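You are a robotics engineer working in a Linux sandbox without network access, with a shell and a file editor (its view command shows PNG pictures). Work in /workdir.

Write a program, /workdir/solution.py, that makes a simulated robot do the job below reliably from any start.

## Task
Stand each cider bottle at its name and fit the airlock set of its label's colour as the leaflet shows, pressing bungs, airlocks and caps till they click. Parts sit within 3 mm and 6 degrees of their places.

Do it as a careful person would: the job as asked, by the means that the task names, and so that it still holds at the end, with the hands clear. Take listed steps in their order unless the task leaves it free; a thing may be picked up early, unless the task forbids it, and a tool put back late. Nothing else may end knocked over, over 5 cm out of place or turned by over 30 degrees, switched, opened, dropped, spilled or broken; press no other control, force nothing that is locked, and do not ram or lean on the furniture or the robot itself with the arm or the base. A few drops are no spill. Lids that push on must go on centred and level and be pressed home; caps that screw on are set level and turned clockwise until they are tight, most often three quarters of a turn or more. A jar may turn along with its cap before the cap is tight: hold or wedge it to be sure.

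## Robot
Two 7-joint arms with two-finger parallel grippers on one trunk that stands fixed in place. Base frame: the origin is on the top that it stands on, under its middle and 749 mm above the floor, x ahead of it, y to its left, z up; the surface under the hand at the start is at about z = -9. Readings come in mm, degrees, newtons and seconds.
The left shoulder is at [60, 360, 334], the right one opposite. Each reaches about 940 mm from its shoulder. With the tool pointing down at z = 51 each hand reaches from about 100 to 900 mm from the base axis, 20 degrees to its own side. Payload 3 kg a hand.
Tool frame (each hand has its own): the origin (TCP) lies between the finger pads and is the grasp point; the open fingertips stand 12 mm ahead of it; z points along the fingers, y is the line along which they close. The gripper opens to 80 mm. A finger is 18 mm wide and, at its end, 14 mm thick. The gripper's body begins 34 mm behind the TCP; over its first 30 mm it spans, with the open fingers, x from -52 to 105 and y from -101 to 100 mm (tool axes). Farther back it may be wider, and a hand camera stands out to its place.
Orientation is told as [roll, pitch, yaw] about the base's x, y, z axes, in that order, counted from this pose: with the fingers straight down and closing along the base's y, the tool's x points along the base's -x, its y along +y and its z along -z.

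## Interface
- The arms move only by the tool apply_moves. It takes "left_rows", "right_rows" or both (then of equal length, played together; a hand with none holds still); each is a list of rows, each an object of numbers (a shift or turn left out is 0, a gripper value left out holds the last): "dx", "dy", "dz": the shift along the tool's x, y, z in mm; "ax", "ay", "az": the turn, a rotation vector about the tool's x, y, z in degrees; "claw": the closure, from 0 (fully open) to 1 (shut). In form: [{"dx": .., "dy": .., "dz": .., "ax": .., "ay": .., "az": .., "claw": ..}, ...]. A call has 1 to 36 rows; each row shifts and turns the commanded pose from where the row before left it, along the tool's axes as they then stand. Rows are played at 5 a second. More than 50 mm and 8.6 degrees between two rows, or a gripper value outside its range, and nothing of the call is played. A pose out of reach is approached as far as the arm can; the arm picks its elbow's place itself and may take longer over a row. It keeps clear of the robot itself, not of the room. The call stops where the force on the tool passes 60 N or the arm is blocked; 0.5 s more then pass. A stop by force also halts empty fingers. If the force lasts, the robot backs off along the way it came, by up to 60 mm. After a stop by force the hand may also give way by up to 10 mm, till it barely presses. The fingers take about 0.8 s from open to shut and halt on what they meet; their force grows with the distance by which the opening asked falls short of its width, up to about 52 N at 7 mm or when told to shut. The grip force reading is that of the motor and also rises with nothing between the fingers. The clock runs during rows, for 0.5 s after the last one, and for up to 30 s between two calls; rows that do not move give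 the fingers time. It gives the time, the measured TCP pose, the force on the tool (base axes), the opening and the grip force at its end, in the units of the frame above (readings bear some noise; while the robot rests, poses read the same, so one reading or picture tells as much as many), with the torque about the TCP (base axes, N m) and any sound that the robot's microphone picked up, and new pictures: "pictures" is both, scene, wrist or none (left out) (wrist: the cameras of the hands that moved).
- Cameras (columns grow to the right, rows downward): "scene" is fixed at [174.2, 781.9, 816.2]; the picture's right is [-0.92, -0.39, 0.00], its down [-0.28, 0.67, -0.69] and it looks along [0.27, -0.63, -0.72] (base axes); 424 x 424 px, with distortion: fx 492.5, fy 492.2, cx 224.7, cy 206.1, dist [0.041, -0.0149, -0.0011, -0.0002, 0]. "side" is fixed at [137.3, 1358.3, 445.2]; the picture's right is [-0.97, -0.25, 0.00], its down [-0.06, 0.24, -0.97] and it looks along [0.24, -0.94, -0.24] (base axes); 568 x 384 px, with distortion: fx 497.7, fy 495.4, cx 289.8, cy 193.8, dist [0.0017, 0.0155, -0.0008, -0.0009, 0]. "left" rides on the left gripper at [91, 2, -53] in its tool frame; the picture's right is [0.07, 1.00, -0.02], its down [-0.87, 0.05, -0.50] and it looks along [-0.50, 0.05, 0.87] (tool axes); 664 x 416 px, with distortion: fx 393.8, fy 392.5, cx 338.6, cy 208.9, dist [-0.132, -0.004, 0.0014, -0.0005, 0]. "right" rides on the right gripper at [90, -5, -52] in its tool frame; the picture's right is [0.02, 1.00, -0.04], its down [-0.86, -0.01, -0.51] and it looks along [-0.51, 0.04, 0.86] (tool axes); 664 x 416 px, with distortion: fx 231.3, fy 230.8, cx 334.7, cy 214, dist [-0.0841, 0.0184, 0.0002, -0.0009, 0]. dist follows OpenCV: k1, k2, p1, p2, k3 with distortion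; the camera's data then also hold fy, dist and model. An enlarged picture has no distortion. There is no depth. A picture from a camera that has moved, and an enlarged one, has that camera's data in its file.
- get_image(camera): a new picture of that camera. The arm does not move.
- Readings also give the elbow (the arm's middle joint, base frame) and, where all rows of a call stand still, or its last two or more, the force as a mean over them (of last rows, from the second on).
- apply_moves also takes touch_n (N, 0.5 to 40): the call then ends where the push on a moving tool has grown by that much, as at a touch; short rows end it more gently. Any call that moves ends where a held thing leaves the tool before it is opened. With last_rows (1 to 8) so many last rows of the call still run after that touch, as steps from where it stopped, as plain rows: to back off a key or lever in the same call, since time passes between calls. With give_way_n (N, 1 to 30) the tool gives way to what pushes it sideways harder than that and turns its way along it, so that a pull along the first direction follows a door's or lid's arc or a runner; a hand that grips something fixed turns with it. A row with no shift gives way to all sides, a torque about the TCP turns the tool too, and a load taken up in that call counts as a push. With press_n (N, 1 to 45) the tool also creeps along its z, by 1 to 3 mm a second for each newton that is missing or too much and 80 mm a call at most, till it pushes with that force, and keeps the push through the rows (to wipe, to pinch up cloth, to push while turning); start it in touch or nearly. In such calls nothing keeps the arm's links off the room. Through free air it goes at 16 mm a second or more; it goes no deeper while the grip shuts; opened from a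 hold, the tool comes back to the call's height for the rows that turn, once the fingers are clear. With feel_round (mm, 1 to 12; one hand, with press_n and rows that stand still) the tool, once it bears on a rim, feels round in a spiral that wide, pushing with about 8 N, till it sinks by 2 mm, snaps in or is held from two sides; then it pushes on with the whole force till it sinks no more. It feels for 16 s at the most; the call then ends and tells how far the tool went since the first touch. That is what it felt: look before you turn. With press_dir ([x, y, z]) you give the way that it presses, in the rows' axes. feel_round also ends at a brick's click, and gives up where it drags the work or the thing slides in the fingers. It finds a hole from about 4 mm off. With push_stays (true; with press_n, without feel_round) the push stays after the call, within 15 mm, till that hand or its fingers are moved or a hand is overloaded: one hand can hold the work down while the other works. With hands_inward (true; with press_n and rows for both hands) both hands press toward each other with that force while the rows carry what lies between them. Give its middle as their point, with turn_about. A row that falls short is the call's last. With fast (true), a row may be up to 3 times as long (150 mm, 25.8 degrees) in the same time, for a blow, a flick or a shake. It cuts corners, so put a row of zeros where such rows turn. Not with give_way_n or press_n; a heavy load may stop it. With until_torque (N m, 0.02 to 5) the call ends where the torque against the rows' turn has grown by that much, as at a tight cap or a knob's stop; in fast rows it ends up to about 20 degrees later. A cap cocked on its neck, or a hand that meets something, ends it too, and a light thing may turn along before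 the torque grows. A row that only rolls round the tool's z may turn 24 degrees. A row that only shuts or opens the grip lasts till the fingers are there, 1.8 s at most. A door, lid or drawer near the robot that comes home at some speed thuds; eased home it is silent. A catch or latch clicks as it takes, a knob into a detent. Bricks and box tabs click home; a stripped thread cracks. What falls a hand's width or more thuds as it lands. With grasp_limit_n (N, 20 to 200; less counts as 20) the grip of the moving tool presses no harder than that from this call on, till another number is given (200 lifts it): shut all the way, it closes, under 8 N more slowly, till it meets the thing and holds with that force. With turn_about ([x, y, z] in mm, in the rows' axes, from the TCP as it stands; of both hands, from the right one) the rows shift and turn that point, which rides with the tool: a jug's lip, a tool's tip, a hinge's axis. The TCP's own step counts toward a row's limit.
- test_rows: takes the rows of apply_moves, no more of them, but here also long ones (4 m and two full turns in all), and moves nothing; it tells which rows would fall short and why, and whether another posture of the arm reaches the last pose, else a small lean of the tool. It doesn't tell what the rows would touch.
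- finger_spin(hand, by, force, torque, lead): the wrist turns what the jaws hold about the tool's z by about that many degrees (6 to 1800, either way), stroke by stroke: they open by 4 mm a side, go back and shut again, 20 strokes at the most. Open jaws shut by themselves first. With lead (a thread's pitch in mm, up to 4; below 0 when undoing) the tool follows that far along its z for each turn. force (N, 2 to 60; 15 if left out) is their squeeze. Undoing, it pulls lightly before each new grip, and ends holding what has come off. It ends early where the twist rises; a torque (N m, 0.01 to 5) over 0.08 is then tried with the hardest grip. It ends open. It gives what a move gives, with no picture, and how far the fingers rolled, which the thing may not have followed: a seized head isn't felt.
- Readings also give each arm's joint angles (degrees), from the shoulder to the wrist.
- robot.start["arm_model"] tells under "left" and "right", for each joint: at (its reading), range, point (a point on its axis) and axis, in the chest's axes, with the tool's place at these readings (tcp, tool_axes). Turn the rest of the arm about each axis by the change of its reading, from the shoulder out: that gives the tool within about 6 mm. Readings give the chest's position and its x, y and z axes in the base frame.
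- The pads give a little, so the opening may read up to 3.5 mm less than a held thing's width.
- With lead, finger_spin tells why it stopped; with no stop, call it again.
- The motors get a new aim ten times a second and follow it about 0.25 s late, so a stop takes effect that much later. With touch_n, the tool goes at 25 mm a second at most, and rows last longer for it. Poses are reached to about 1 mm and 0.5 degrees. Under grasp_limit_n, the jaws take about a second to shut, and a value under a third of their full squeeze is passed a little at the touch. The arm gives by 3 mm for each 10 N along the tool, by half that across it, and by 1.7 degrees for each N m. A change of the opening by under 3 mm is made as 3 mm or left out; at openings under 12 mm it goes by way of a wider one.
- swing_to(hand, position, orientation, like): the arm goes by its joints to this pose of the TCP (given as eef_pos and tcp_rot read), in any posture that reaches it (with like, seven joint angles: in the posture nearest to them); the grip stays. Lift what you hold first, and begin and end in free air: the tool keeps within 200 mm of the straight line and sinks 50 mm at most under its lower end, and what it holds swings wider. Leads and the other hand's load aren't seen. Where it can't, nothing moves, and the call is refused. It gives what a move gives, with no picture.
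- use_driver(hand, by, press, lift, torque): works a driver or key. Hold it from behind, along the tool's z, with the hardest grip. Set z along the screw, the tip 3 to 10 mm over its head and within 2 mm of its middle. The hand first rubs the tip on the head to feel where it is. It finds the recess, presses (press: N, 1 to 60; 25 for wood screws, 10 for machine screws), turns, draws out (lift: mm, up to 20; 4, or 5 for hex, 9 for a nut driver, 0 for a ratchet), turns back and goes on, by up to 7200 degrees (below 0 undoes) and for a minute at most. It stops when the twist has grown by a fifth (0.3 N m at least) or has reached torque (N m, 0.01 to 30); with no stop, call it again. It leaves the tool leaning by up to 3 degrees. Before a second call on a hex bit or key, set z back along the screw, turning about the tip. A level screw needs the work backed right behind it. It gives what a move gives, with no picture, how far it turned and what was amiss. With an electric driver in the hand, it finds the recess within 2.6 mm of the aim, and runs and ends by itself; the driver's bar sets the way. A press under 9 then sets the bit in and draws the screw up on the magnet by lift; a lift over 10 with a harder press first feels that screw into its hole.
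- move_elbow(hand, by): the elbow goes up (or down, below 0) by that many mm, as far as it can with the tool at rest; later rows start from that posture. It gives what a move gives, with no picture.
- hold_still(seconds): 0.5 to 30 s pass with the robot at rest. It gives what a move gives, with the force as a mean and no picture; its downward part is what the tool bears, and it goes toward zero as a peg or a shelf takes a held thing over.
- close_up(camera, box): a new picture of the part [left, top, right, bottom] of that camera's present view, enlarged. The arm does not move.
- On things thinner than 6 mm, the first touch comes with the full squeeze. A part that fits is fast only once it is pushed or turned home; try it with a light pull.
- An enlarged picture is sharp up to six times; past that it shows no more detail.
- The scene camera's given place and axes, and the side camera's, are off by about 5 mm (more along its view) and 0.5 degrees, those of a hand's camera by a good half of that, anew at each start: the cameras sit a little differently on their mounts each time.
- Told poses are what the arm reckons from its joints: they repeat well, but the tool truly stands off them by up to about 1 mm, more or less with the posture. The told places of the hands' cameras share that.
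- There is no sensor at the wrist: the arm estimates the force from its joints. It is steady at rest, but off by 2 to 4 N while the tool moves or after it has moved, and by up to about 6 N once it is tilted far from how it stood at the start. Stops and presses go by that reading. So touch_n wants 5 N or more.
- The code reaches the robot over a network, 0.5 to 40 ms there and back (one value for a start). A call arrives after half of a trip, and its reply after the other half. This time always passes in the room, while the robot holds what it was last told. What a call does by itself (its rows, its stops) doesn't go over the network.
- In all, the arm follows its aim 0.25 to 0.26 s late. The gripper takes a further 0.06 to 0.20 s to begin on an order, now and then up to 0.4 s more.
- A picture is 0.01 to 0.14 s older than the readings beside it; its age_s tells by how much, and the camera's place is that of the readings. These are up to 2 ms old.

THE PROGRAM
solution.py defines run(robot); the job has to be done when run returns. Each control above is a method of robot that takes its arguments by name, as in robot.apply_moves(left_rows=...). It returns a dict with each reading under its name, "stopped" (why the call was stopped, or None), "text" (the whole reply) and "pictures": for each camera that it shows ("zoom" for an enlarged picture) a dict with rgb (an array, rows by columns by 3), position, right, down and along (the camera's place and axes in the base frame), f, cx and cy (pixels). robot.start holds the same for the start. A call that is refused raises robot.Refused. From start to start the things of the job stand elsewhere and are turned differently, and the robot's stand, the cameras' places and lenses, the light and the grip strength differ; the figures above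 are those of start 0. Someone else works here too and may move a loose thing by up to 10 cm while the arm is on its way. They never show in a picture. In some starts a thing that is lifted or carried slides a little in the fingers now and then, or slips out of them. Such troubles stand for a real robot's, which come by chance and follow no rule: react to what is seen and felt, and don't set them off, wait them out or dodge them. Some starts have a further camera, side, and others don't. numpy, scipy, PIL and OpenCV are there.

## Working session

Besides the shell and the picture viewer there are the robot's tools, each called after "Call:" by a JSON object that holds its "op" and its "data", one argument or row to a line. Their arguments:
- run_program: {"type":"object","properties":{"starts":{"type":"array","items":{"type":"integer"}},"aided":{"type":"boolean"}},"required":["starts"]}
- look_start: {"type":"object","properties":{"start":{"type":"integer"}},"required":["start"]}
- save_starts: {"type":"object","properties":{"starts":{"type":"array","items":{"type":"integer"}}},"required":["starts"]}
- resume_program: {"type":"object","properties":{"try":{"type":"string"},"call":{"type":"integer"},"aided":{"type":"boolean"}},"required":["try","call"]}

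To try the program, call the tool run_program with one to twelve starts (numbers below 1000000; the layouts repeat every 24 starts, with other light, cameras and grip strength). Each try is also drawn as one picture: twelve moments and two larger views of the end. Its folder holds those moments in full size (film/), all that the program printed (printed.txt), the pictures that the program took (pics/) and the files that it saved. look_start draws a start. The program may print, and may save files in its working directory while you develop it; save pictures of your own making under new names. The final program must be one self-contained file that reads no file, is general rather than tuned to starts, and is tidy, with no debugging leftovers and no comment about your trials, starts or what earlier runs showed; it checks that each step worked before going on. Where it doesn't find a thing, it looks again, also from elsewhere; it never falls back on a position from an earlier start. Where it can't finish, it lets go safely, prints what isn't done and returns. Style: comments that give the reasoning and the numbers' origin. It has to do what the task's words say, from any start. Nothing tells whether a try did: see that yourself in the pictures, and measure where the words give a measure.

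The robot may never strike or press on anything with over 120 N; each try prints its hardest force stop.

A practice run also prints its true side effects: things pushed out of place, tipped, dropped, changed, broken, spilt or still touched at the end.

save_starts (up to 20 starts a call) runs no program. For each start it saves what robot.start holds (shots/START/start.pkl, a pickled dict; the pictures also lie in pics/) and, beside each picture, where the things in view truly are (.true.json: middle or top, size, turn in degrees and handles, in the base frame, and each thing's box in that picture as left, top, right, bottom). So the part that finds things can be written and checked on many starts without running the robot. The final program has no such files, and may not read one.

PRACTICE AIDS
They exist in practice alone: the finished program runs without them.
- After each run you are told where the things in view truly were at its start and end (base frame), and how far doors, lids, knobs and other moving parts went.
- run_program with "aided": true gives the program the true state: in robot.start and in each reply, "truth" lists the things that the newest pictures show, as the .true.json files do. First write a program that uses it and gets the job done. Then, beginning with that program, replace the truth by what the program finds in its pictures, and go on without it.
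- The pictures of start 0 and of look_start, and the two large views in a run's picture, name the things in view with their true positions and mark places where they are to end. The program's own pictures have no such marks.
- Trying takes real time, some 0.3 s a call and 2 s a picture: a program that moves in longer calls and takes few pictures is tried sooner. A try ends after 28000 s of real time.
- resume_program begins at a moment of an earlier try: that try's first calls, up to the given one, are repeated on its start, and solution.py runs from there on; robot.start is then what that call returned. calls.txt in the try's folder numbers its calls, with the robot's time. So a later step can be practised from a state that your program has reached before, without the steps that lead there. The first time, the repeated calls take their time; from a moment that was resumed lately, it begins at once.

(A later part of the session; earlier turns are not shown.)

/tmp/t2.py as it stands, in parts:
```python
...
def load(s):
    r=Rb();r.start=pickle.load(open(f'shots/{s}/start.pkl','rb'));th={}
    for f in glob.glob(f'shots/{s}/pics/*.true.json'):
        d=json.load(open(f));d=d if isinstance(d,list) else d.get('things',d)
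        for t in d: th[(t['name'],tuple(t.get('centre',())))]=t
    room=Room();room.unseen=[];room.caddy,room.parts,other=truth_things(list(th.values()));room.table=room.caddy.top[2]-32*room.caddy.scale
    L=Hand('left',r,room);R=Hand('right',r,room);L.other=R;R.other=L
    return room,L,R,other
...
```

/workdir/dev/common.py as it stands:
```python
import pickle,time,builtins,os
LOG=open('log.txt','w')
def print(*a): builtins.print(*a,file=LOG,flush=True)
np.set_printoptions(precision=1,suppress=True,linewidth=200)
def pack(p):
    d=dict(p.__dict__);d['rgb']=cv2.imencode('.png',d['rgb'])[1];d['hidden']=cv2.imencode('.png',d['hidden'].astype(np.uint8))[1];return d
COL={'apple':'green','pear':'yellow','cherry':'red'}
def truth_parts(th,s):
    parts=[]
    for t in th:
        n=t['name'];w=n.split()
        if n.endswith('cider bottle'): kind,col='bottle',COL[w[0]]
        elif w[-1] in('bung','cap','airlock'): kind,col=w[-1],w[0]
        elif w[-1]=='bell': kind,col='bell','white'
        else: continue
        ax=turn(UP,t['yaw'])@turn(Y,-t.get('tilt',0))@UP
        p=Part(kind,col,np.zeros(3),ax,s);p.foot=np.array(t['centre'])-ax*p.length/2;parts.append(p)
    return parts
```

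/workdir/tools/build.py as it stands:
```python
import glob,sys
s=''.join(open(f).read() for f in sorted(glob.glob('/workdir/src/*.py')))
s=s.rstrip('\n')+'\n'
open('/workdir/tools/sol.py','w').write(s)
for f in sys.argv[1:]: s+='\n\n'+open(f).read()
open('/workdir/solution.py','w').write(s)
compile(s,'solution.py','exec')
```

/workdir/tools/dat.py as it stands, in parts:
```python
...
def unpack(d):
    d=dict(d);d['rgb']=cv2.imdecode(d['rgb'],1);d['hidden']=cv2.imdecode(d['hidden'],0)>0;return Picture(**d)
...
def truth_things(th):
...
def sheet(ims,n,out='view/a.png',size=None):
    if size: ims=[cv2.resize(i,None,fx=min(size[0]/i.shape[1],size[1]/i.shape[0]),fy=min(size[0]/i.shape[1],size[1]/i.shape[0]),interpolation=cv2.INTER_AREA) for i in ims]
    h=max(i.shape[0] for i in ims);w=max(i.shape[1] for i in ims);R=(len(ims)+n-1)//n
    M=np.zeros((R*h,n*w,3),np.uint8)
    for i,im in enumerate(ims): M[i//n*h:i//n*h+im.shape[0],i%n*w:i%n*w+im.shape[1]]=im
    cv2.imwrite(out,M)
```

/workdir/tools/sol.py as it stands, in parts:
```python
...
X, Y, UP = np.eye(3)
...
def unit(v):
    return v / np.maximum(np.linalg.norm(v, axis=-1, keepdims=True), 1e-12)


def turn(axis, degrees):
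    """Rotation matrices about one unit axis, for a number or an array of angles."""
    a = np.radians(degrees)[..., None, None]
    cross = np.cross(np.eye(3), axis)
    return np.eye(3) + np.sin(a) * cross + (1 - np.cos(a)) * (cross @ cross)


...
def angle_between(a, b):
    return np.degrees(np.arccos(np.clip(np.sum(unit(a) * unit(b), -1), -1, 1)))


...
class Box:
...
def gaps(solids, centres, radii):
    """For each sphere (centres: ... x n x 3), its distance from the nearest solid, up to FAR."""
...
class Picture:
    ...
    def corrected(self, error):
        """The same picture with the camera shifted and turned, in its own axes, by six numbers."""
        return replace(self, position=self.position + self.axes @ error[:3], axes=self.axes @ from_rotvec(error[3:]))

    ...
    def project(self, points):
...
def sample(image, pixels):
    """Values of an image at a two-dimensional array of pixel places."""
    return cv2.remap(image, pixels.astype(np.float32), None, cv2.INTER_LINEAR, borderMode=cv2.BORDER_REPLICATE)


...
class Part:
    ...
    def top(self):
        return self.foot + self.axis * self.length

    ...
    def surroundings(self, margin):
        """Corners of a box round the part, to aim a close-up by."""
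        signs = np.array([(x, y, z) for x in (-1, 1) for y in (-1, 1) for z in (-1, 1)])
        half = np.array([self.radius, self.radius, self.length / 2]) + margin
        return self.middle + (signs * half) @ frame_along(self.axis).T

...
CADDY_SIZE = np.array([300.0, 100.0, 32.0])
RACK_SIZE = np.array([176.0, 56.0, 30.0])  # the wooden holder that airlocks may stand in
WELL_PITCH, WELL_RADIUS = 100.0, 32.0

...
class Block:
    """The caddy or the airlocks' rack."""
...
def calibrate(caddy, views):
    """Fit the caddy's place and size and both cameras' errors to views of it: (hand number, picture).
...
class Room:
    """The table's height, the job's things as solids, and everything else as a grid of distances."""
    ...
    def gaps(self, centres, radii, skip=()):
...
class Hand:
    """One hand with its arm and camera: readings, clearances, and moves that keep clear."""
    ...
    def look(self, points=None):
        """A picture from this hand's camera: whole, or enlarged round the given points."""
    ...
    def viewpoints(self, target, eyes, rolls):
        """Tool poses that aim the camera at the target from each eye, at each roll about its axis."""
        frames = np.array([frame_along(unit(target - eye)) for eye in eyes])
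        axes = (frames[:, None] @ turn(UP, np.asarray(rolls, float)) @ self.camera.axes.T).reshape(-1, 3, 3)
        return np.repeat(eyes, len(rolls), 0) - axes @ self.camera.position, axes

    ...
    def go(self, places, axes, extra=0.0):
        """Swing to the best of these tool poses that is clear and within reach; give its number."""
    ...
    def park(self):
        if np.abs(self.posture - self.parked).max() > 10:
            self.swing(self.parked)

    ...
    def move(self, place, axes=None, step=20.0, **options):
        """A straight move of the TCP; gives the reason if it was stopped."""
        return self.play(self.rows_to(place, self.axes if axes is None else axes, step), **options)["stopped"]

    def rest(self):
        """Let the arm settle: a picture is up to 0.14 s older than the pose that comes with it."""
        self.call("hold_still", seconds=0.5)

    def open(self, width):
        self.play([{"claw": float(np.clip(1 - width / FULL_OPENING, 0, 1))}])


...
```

```bash
cd /workdir && f=runs/010_start0/log.txt; sed -e "s/{} None {}//; s/stopped (left hand): //; s/stopped (right hand): //; s/'press_dir': \[[^]]*\]//; s/; the commanded pose is now the measured one//" $f | cut -c1-170 | awk '/^== yellow bottle/{s=1} /^== green bung/{s=0} /^== red bung/{s=1} /^== green airlock/{s=0} {if(!s || $0!~/^   /) print}' | grep -v "^right_\|^left_\|^chest"
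```

```text
True /workdir/runs/010_start0
   l 1.2 [550.1 262.4 420.8] F [-0.5 -0.2 -1.5] w 80.1 0.0 
   r 2.7 [ 506.  -219.1  420.4] F [ 0.5  1.8 -2.1] w 80.1 0.2 
== green bottle [408.  469.   -9.2] -> [363.3 352.2  -4.9] left 4.335344054689677 [ 2.6  0.  -9.7]
   l 6.0 [550.2 262.3 420.2] F [-1.5  0.4 -1.7] w 37.4 0.1 
   l 11.6 [407.6 468.9 133.3] F [ 0.3  1.  -0.5] w 37.4 0.1 {'touch_n': 15} None {}
   l 12.6 [407.6 468.9 133.4] F [ 0.3  1.3 -0.5] w 31.1 51.9 {'grasp_limit_n': 200} None {}
   l 14.3 [407.6 469.5 183.6] F [-0.6  1.3 -4.4] w 31.1 51.8 
in hand (array([ 0.4, -0.6, -0.8]), np.float64(0.19999999999981224))
in hand (array([ 0.8, -0.3, -0.2]), np.float64(0.09659258180585367))
aim [363.3 352.2 137.6]
   l 19.1 [362.9 352.4 169.8] F [ 0.5 -0.4 -2.2] w 31.1 51.7 
   l 22.1 [362.6 352.  141. ] F [-2.3  0.1  1. ] w 31.1 51.5 {'touch_n': 8} stopped in row 12 (left hand): the force on the tool changed by as much as was asked; the comm
   l 23.3 [362.7 352.  140.9] F [-0.4  0.6 -1.1] w 36.0 0.1 
   l 24.6 [363.  351.9 190.9] F [ 0.5  1.3 -0.9] w 36.0 0.0 
placed (array([-1.3, -0.2,  3.6]), np.float64(0.0))
== yellow bottle [507.  369.   -9.2] -> [336.  257.   -4.9] left 4.423568124611872 [ 2.6  0.  -9.7]
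in hand (array([-0.7, -0.7, -0.8]), np.float64(0.3567461346078663))
in hand (array([ 0.4, -0.3, -1.1]), np.float64(0.09999999999655489))
aim [336.  257.  137.6]
placed (array([ 0. , -1. ,  3.6]), np.float64(0.0))
== red bottle [513.  473.   -9.2] -> [308.7 161.8  -4.9] left 3.4865306932050584 [ 2.6  0.  -9.7]
in hand (array([ 1. , -0.4, -0.8]), np.float64(0.0))
in hand (array([ 1.5, -0.4, -0.5]), np.float64(0.3064829115462736))
aim [308.7 161.8 137.6]
placed (array([-0.7,  0.2,  3.6]), np.float64(0.0))
== green bung [341.   48.   -8.9] -> [362.  352.  133.4] right 1.7921072004050476 [  0.   0. -10.]
   r 76.7 [ 269.9 -724.1  463.8] F [0.4 1.5 1.2] w 37.8 0.0 
   r 84.9 [341.3  48.3  19.2] F [-0.5  2.   2.2] w 37.8 0.0 {'touch_n': 15} None {}
   r 85.8 [341.1  48.2  18.8] F [-0.3  1.   2.9] w 16.8 52.0 {'grasp_limit_n': 200} None {}
   r 87.5 [340.8  48.2  68.4] F [ 0.3  2.2 -0.1] w 16.4 51.9 
in hand (array([ 0. ,  0.3, -0.1]), np.float64(0.1414213203376504))
in hand (array([-1.3, -1.5, -0.9]), np.float64(0.19999999999981224))
aim [362.  352.  161.6]
   r 94.9 [361.7 352.2 193.7] F [1.1 1.8 0.7] w 16.8 52.4 
   r 98.1 [361.6 352.4 163. ] F [1.5 0.8 1.7] w 26.6 52.2 {'touch_n': 8} stopped in row 13 (right hand): the force on the tool changed by as much as was asked; the comman
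   r 100.3 [362.1 353.3 162.8] F [-1.1 -1.1 15. ] w 26.6 51.8 {'press_n': 15, } None {}
   r 102.4 [362.2 354.2 162.8] F [-1.9 -3.2 24.6] w 26.6 51.8 {'press_n': 25, } None {}
   r 104.5 [362.6 355.1 161.8] F [-4.9 -4.3 34.9] w 26.6 52.2 {'press_n': 35, } None {'heard': 'snap'}
   r 106.7 [363.5 355.9 161.8] F [-4.9 -5.5 45.3] w 26.6 51.9 {'press_n': 45, } None {}
   r 108.2 [363.4 355.2 161.8] F [-3.  -1.3 27.6] w 26.6 51.5 
   r 109.6 [363.6 355.1 161.7] F [-0.1  0.2  2.3] w 36.4 0.1 
   r 110.9 [363.1 352.9 194.9] F [ 0.5  2.1 -0.9] w 36.4 0.0 
placed (array([2. , 1. , 0.7]), np.float64(0.0))
press 0.7923347571548449 [362.  352.  171.1]
   r 113.3 [362.9 353.1 194.6] F [ 0.1  2.1 -0.5] w 0.0 39.7 
   r 117.8 [362.1 352.3 171.7] F [-0.3  0.8  3.5] w 0.0 40.1 {'touch_n': 8} stopped in row 14 (right hand): the force on the tool changed by as much as was asked; the com
   r 119.9 [362.3 352.6 171.6] F [ 0.4 -1.1 14.6] w 0.0 40.2 {'press_n': 15} None {}
   r 122.0 [362.8 353.6 171.8] F [-2.6 -4.1 24.8] w 0.0 40.0 {'press_n': 25} None {}
   r 124.2 [362.7 353.8 171.7] F [-3.8 -5.3 34.5] w 0.0 39.2 {'press_n': 35} None {}
   r 126.3 [363.2 354.8 171.9] F [-5.1 -8.5 45.2] w 0.0 40.2 {'press_n': 45} None {}
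   r 128.1 [362.  352.8 204.8] F [ 1.2 -0.1  0.2] w 0.0 39.9 
pressed (array([2. , 2. , 0.7]), np.float64(0.0))
== yellow bung [161.  100.   -8.9] -> [336.  256.  133.4] right 0.7216794228673182 [  0.   0. -10.]
   r 130.5 [362.1 352.8 204.6] F [ 1.3 -0.1  0.5] w 38.1 0.0 
   r 138.5 [160.9  99.9  18.9] F [1.  1.1 2.5] w 38.1 0.1 {'touch_n': 15} None {}
   r 140.3 [161.  100.3  20.2] F [-0.1  0.1  4.2] w 20.3 22.4 {'grasp_limit_n': 25} None {}
   r 142.0 [161.  100.3  69.5] F [ 0.5  3.4 -1.4] w 20.3 22.0 
in hand (array([-0.9, -0.9,  0.9]), np.float64(0.36055462063010363))
in hand (array([ 0.6, -1.1,  1.3]), np.float64(0.19999999999981224))
aim [336.  256.  161.6]
   r 149.4 [335.8 255.6 193.4] F [-1.   3.9  2.1] w 20.3 22.0 
   r 152.6 [336.1 256.  164.2] F [0.3 1.2 1.7] w 26.9 26.8 {'touch_n': 8} stopped in row 13 (right hand): the force on the tool changed by as much as was asked; the comma
   r 153.6 [336.3 255.8 164.1] F [0.9 1.4 1.2] w 36.0 0.1 
   r 154.9 [336.2 255.8 214.3] F [1.7 3.7 1.2] w 36.0 0.1 
placed (array([0. , 1. , 1.7]), np.float64(0.0))
press 0.23859897798360152 [336.  256.  171.1]
   r 158.1 [336.2 255.8 213.8] F [1.7 3.7 1.1] w 0.7 0.1 
   r 162.3 [335.8 256.2 173.2] F [-0.5  1.1  1.6] w 0.7 0.0 {'touch_n': 8} stopped in row 14 (right hand): the force on the tool changed by as much as was asked; the comm
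   r 164.5 [336.1 256.8 172.8] F [ 0.  -1.3 14.5] w 0.7 0.1 {'press_n': 15} None {}
   r 166.6 [336.  258.  172.2] F [-3.3 -4.6 26.8] w 0.0 40.5 {'press_n': 25} None {'heard': 'snap'}
   r 168.8 [336.6 258.5 172.2] F [-4.  -3.7 34.3] w 0.0 40.1 {'press_n': 35} None {}
   r 170.9 [336.5 258.9 172. ] F [-5.  -5.2 45.3] w 0.0 40.3 {'press_n': 45} None {}
   r 172.7 [335.6 255.9 207.7] F [0.1 2.  0.9] w 0.0 39.8 
pressed (array([1. , 2. , 0.7]), np.float64(0.0))
== red bung [394.   45.   -8.9] -> [308.  162.  133.4] right 0.43963596944042055 [  0.   0. -10.]
in hand (array([ 0.3, -0.2,  0.9]), np.float64(0.19999999999981224))
in hand (array([ 0. , -1.3,  0.3]), np.float64(0.22360670692926835))
aim [308.  162.  161.6]
placed (array([0. , 1. , 1.7]), np.float64(0.0))
press 0.22326394160700613 [308.  162.  171.1]
pressed (array([1. , 2. , 0.7]), np.float64(0.0))
== green airlock [ 369.6 -269.4    7. ] -> [364.  354.  140.1] left 8.987958200915182 [-8.7  0.  -5. ]
   l 221.5 [269.9 723.8 464. ] F [-0.1 -0.6  0.1] w 43.4 0.2 
   l 233.2 [ 317.1 -231.2    6.9] F [ 0.1 -0.1 -1.4] w 43.4 0.0 {'touch_n': 15} None {}
   l 234.8 [ 316.9 -231.2    7. ] F [-1.  -0.9 -1.7] w 32.2 51.8 {'grasp_limit_n': 200} None {}
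   l 236.5 [ 316.9 -230.9   56.4] F [ 1.   1.3 -2.3] w 32.2 51.8 
in hand (array([-53.9, -35.9, -31.3]), np.float64(120.10000000000001))
in hand (array([0.5, 0.1, 0.2]), np.float64(0.11176958212450153))
aim [364.  354.  205.2]
   l 245.5 [364.  353.2 237.2] F [ 0.9 -0.5  0.1] w 32.2 51.7 
   l 248.9 [363.4 354.7 203.3] F [ 0.9 -0.7  1.1] w 32.2 52.2 {'touch_n': 8} stopped in row 13 (left hand): the force on the tool changed by as much as was asked; the com
   l 251.0 [363.8 354.8 203.2] F [ 1.   0.1 11.9] w 32.2 51.9 {'press_n': 15, } None {}
   l 253.2 [364.6 354.7 203.1] F [-0.9  0.2 23.7] w 32.2 51.8 {'press_n': 25, } None {}
   l 255.3 [365.1 354.7 203. ] F [-1.8  0.2 34.8] w 32.2 51.1 {'press_n': 35, } None {}
   l 257.5 [365.1 354.9 203. ] F [-1.1 -1.  42.4] w 32.2 51.7 {'press_n': 45, } None {}
   l 259.0 [363.6 355.2 203.5] F [1.1 0.5 0.4] w 32.2 51.7 
   l 259.9 [363.2 355.  203.5] F [0.8 0.4 0. ] w 42.0 0.1 
   l 261.3 [362.6 354.7 253.9] F [ 0.3  1.2 -0.1] w 42.0 0.0 
placed (array([ 1. ,  1. , -1.6]), np.float64(0.0))
press 3.6987683226234638 [364.  354.  235.2]
   l 263.7 [362.7 354.7 253.6] F [0.2 1.1 0.1] w 16.1 0.0 
   l 274.5 [364.3 354.3 233.4] F [-0.8 -0.8  3.3] w 16.1 0.0 {'touch_n': 8} None {}
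   l 276.7 [365.2 353.6 233.1] F [-3.2  1.2 14.7] w 16.1 0.0 {'press_n': 15} None {}
   l 278.8 [365.8 354.2 233.3] F [-4.8 -0.6 24.3] w 16.1 0.1 {'press_n': 25} None {}
   l 280.9 [366.2 354.  233.2] F [-5.6  0.5 36.7] w 16.1 0.0 {'press_n': 35} None {}
   l 283.1 [366.8 353.8 233.1] F [-6.   0.  44.5] w 15.7 0.0 {'press_n': 45} None {}
   l 284.8 [363.7 354.1 276.5] F [-0.4  0.1 -1.4] w 16.1 0.0 
pressed (array([ 2. ,  0. , -1.6]), np.float64(0.0))
== yellow airlock [517.6 -35.6   7. ] -> [337.  258.  140.1] right 9.120450514637149 [-7.1  0.  -7.1]
   r 290.4 [ 270.2 -724.   464.6] F [-0.1  0.3  0.9] w 44.1 0.0 
   r 300.8 [457.1  -9.5  15.1] F [1.9 4.4 2.8] w 44.1 0.0 {'touch_n': 15} stopped in row 7 (right hand): the force on the tool changed by as much as was asked; the comman
   r 301.9 [457.8 -11.1  15. ] F [1.2 4.4 0.8] w 31.8 25.5 {'grasp_limit_n': 25} None {}
   r 303.6 [457.2 -11.6  65.5] F [ 1.1  2.1 -0.2] w 31.8 24.8 
in hand (array([-18.1, -34.3,  -7.3]), np.float64(54.958578787546784))
in hand (array([-5.5, -0. ,  3.2]), np.float64(0.1733057302086893))
aim [337.  258.  205.2]
   r 311.6 [336.4 257.6 237. ] F [-1.3  0.3  0.5] w 31.8 25.1 
   r 313.7 [336.8 258.  223.7] F [0.7 1.  0.9] w 31.8 24.9 {'touch_n': 8} stopped in row 8 (right hand): the force on the tool changed by as much as was asked; the comman
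   r 314.6 [336.8 258.  223.6] F [0.5 1.  0.2] w 42.0 0.1 
   r 316.0 [336.9 257.7 273.6] F [ 1.  -0.5 -2.6] w 42.0 0.0 {} None {'heard': 'thud'}
placed (array([ 113.8,  -17.9, -132.1]), np.float64(90.0))
press 0.24556882941975655 [337.  258.  235.2]
   r 319.0 [336.4 258.  273.4] F [ 0.2  1.  -3.6] w 17.8 0.0 
   r 324.8 [337.1 258.3 231.9] F [-0.8  0.6  1.5] w 17.8 0.0 {'touch_n': 8} None {}
   r 326.9 [336.9 258.4 205. ] F [ 1.  -0.2  3.2] w 17.8 0.1 {'press_n': 15} None {}
   r 329.5 [336.4 259.4 171.9] F [-3.9 -1.7 19.3] w 15.4 1.8 {'press_n': 25} None {}
   r 331.7 [337.1 261.1 172. ] F [-2.4 -6.2 35.8] w 15.4 2.5 {'press_n': 35} None {}
   r 333.8 [337.3 262.2 172.1] F [-2.5 -6.9 44. ] w 15.4 3.5 {'press_n': 45} None {}
   r 335.6 [337.1 258.6 209. ] F [ 0.1  1.6 -1.4] w 15.0 0.0 
pressed (array([ 113.8,  -17.9, -132.1]), np.float64(90.0))
```

```bash
cd /workdir && grep heard runs/010_start0/log.txt | sed -e 's/stopped in.*measured one//' | cut -c1-150; cp runs/010_start0/data.pkl data/e0.pkl; cat > /tmp/t4.py <<'EOF'
import sys;sys.path.insert(0,'tools')
from dat import *
D=pickle.load(open('data/e0.pkl','rb'));ims=[]
for i,(tag,h,pl,ax,op,p,th) in enumerate(D):
    if 'green' in tag or tag in('take red bottle','take yellow bottle'):
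        p=unpack(p);im=p.rgb[:,:,::-1].copy();cv2.putText(im,f'{i} {tag}',(4,24),0,0.9,(255,0,255),2);ims.append(im)
sheet(ims,4,size=(400,250))
EOF
python3 /tmp/t4.py
```

```text
   r 104.5 [362.6 355.1 161.8] F [-4.9 -4.3 34.9] w 26.6 52.2 {'press_n': 35, 'press_dir': [0.01047178411624579, 0.001745232668436617, 0.9999436463623
   r 166.6 [336.  258.  172.2] F [-3.3 -4.6 26.8] w 0.0 40.5 {'press_n': 25} None {'heard': 'snap'}
   r 210.1 [308.5 163.7 172. ] F [-3.8 -3.8 34.8] w 0.0 40.1 {'press_n': 35} None {'heard': 'snap'}
   l 248.9 [363.4 354.7 203.3] F [ 0.9 -0.7  1.1] w 32.2 52.2 {'touch_n': 8} stopped in row 13 (left hand): the force on the tool changed by as much a
   r 316.0 [336.9 257.7 273.6] F [ 1.  -0.5 -2.6] w 42.0 0.0 {} None {'heard': 'thud'}
```

View /workdir/view/a.png

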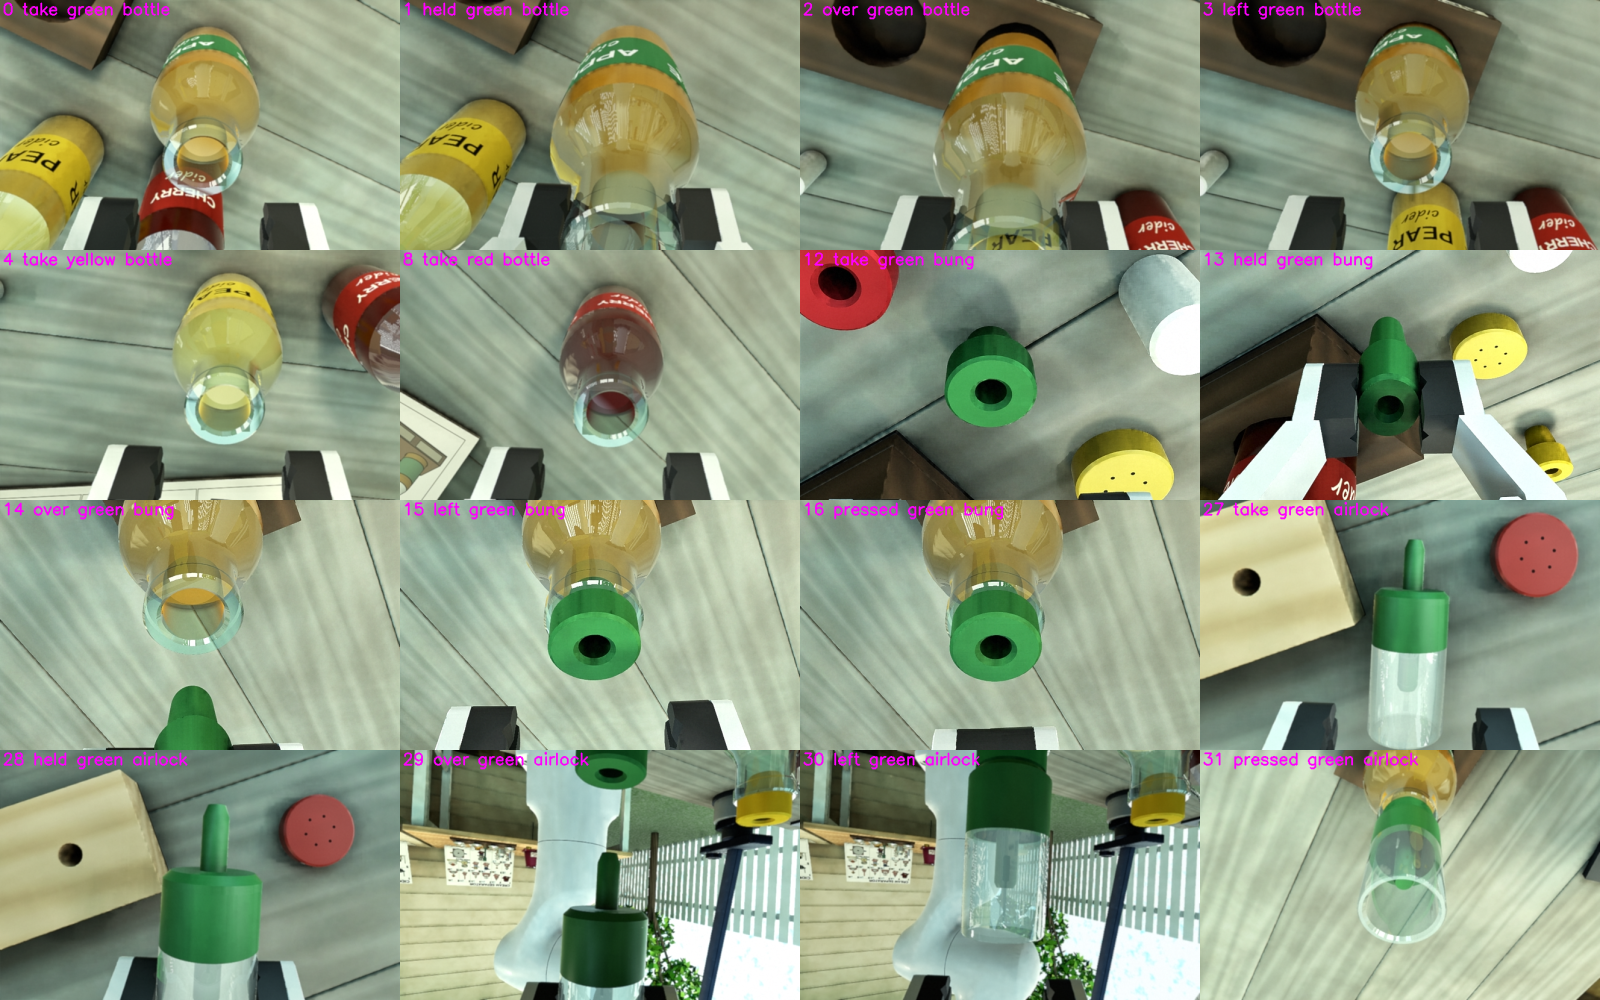

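```bash
cd /workdir && cat > /tmp/t5.py <<'EOF'
import sys;sys.path.insert(0,'tools')
from dat import *
import sol
S=pickle.load(open('data/s0.pkl','rb'));C,parts,_=truth_things(list(S['truth'].values()))
views=[(int(h=='right'),Picture(**p)) for h,p in S['calib']]
for wr in(32,32.2,32.4,32.6):
    sol.WELL_RADIUS=wr;c,err,ag=calibrate(C,views);print(wr,c.top.round(2),c.scale,ag,err.round(2).tolist())
sol.WELL_RADIUS=32.3;c,err,ag=calibrate(C,views)
pickle.dump((c,err),open('data/cal0.pkl','wb'))
EOF
python3 /tmp/t5.py
cat > dev/exp2.py <<'EOF'
def run(robot):
    room=Room();room.unseen=[Box(np.array([850.,0,0]),np.eye(3),np.array([200.,1000,300]))]
    L=Hand('left',robot,room);R=Hand('right',robot,room);L.other=R;R.other=L
    th=robot.start['truth'];C=[t for t in th if 'caddy' in t['name']][0];s=C['size'][0]/300
    room.caddy=C=Block(CADDY_SIZE,np.array(C['centre'])+16*s*UP,C['yaw'],s);room.table=C.top[2]-32*s
    room.parts=truth_parts(th,s);out=[]
    for h in(L,R): h.move(np.append(h.place[:2],420),step=40)
    P={str(p):p for p in room.parts};P['white bell']=[p for p in room.parts if p.kind=='bell' and abs(p.foot[1])<20][0]
    P['rack']=Part('bottle','rack',np.array([410,-150,-70.]),UP,1.1)
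    for h,names in((L,('green bottle','red bottle','red bung','yellow cap')),(R,('white bell','red airlock','green cap','yellow bung','rack'))):
      h.other.park()
      for n in names:
        p=P[n];used=[]
        for lean in(80,65,40,5):
            az=np.arange(0,360,20.);d=230 if p.kind=='bottle' else 150
            eyes=p.middle+turn(UP,az)@turn(Y,lean)@UP*d
            pl,a=h.viewpoints(p.middle,eyes,[-90,90])
            line=p.middle+np.linspace(.3,1,12)[:,None]*(eyes-p.middle)[:,None]
            ex=np.repeat(20*(room.gaps(line,0.,[p]).min(1)<20)+sum(3*np.cos(np.radians(az-u))**2 for u in used),2)
            try: i=h.go(pl,a,ex)
            except Trouble as e: print(n,lean,e);continue
            used.append(az[i//2]);h.rest();out.append((n,h.name,p.__dict__,pack(h.look(p.surroundings(60 if n=='rack' else 6)))))
    pickle.dump(out,open('data.pkl','wb'))
EOF
sed -i 's/WELL_PITCH, WELL_RADIUS = 100.0, 32.0/WELL_PITCH, WELL_RADIUS = 100.0, 32.3/' src/35_things.py
python3 tools/build.py dev/common.py dev/exp2.py
```

```text
32 [335.33 257.23  22.67] 0.9900636373364192 0.9552378720412468 [[-3.86, -1.21, -1.06, -0.19, 0.07, -0.18], [2.73, 2.61, 0.89, -0.06, 0.23, -0.1]]
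32.2 [335.34 257.24  22.59] 0.9883715945229472 0.9845288326300985 [[-3.75, -1.11, -0.6, -0.18, 0.04, -0.12], [2.72, 2.36, 1.31, -0.1, 0.23, -0.04]]
32.4 [335.34 257.25  22.56] 0.9876120659713924 0.9892221180880975 [[-3.76, -1.07, -0.49, -0.17, 0.04, -0.11], [2.74, 2.28, 1.44, -0.12, 0.23, -0.03]]
32.6 [335.32 257.26  22.55] 0.9872150805333545 0.9732770745428974 [[-3.83, -1.15, -0.55, -0.17, 0.06, -0.15], [2.72, 2.4, 1.43, -0.1, 0.23, -0.07]]
```

Call:
{"op": "run_program", "data": {
  "starts": [0],
  "aided": true
}}

```text
start 0: the program ran to its end; ended at 174 s after 118 calls; force stops 0; side effects: none; picture: runs/011_start0/film.png
truly, at the start (base frame, mm): bottle caddy middle [336.0, 257.0, 7.0], turned -106.0 degrees; apple cider bottle middle [408.0, 469.0, 65.0], turned 79.0 degrees; airlock bell middle [467.0, 183.0, 8.0], turned 66.0 degrees; pear cider bottle middle [507.0, 369.0, 65.0], turned 163.0 degrees; airlock bell middle [315.0, -4.0, 8.0], turned 6.0 degrees; cherry cider bottle middle [513.0, 473.0, 65.0], turned 155.0 degrees; airlock bell middle [462.0, -268.0, 8.0], turned 161.0 degrees; green bung middle [341.0, 48.0, 4.0], turned 72.0 degrees; green airlock middle [336.0, -245.0, 7.0], turned -36.0 degrees; green airlock cap middle [160.0, -167.0, -3.0], turned 158.0 degrees; yellow bung middle [161.0, 100.0, 4.0], turned 27.0 degrees; yellow airlock middle [479.0, -20.0, 7.0], turned -22.0 degrees; yellow airlock cap middle [261.0, 60.0, -3.0], turned 117.0 degrees; red bung middle [394.0, 45.0, 4.0], turned -124.0 degrees; red airlock middle [494.0, -166.0, 7.0], turned 88.0 degrees; red airlock cap middle [334.0, -314.0, -3.0], turned -109.0 degrees
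truly, at the end (base frame, mm): bottle caddy middle [336.0, 257.0, 7.0], turned -106.0 degrees; apple cider bottle middle [408.0, 469.0, 65.0], turned 79.0 degrees; airlock bell middle [467.0, 183.0, 8.0], turned 66.0 degrees; pear cider bottle middle [507.0, 369.0, 65.0], turned 163.0 degrees; airlock bell middle [315.0, -4.0, 8.0], turned 6.0 degrees; cherry cider bottle middle [513.0, 473.0, 65.0], turned 155.0 degrees; airlock bell middle [462.0, -268.0, 8.0], turned 161.0 degrees; green bung middle [341.0, 48.0, 4.0], turned 72.0 degrees; green airlock middle [336.0, -245.0, 7.0], turned -36.0 degrees; green airlock cap middle [160.0, -167.0, -3.0], turned 158.0 degrees; yellow bung middle [161.0, 100.0, 4.0], turned 27.0 degrees; yellow airlock middle [479.0, -20.0, 7.0], turned -22.0 degrees; yellow airlock cap middle [261.0, 60.0, -3.0], turned 117.0 degrees; red bung middle [394.0, 45.0, 4.0], turned -124.0 degrees; red airlock middle [494.0, -166.0, 7.0], turned 88.0 degrees; red airlock cap middle [334.0, -314.0, -3.0], turned -109.0 degrees
```

```bash
cd /workdir && cp runs/011_start0/data.pkl data/p0.pkl; cat runs/011_start0/log.txt; cat > /tmp/t6.py <<'EOF'
import sys;sys.path.insert(0,'tools')
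from dat import *
C,err=pickle.load(open('data/cal0.pkl','rb'));s=C.scale;table=C.top[2]-32*s;print(s,table)
D=pickle.load(open('data/p0.pkl','rb'));ims=[];seen=set()
for n,h,p,pic in D:
    if n in seen or n=='rack' or n=='green cap': continue
    seen.add(n);p=Part(**p);p.scale=s;pic=unpack(pic).corrected(err[int(h=='right')])
    if p.axis[2]>.9: p.foot[2]=table
    else: continue
    side=unit(np.cross(p.axis,pic.position-p.foot));L=p.length/s;R=p.radius/s
    k=min(780/(L+10) if L>100 else 380/(L+10),400/(2*R+8))
    u,v=np.meshgrid(np.arange(-(R+4)*k,(R+4)*k)/k,np.arange((L+5)*k,-5*k,-1)/k)
    im=sample(pic.rgb,pic.project(p.foot+s*(u[...,None]*side+v[...,None]*p.axis)))[:,:,::-1].copy()
    st=10 if L>100 else 5
    for z in range(0,int(L)+5,st): y=int((L+5-z)*k);im[y,::6]=(255,0,255);cv2.putText(im,str(z),(0,y),0,.4,(255,0,255))
    for r in range(-30,31,st):
        x=int((R+4+r)*k)
        if 0<=x<im.shape[1]: im[::6,x]=(255,0,255)
    print(n,angle_between(p.axis,pic.position-p.middle));ims.append(im)
M=np.zeros((790,1540,3),np.uint8)
for im,(x,y) in zip(ims,((0,0),(350,0),(700,0),(1100,0),(700,390),(1100,390))): M[y:y+im.shape[0],x:x+im.shape[1]]=im
cv2.imwrite('view/a.png',M)
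EOF
python3 /tmp/t6.py
```

```text
yellow cap 80 no such pose is clear and within reach
green cap 80 no such pose is clear and within reach
0.9879260666112571 -9.038052996512143
green bottle 80.19329429833094
red bottle 80.44210142638006
red bung 80.63698988846187
yellow cap 65.40233256289923
white bell 78.96645407953694
yellow bung 79.29531152661575
```

View /workdir/view/a.png

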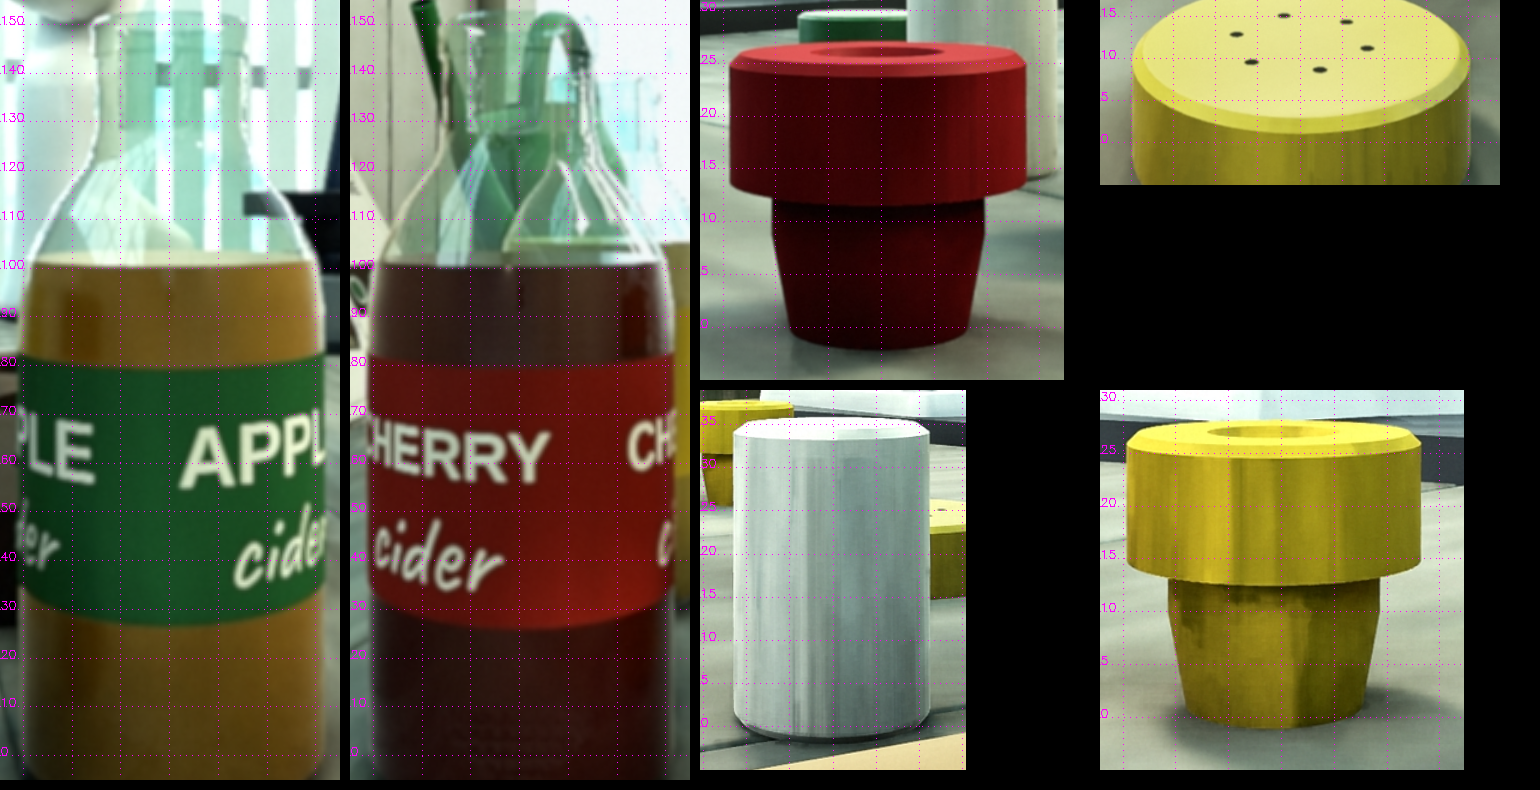

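```bash
cd /workdir && cat > /tmp/t7.py <<'EOF'
import sys;sys.path.insert(0,'tools')
from dat import *
C,err=pickle.load(open('data/cal0.pkl','rb'));s=C.scale;table=C.top[2]-32*s
D=pickle.load(open('data/p0.pkl','rb'));ims=[]
A=[d for d in D if d[0]=='red airlock'];n,h,p,pic=A[-1]
p=Part(**p);p.scale=s;pic=unpack(pic).corrected(err[1]);p.foot[2]=table+16.3*s
side=unit(np.cross(p.axis,pic.position-p.foot));k=8
v,u=np.meshgrid(np.arange(-5*k,92*k)/k,np.arange(-20*k,20*k)/k)
im=sample(pic.rgb,pic.project(p.foot+s*(u[...,None]*side+v[...,None]*p.axis)))[:,:,::-1].copy()
for z in range(0,90,5): x=(z+5)*k;im[::6,x]=(255,0,255);cv2.putText(im,str(z),(x,12),0,.4,(255,0,255))
for r in range(-15,16,5): im[(20+r)*k,::6]=(255,0,255)
ims.append(im)
for n,h,p,pic in [d for d in D if d[0]=='rack'][1:]: ims.append(unpack(pic).rgb[:,:,::-1])
sheet(ims,2,size=(776,340))
EOF
python3 /tmp/t7.py
```

```text
(no output)
```

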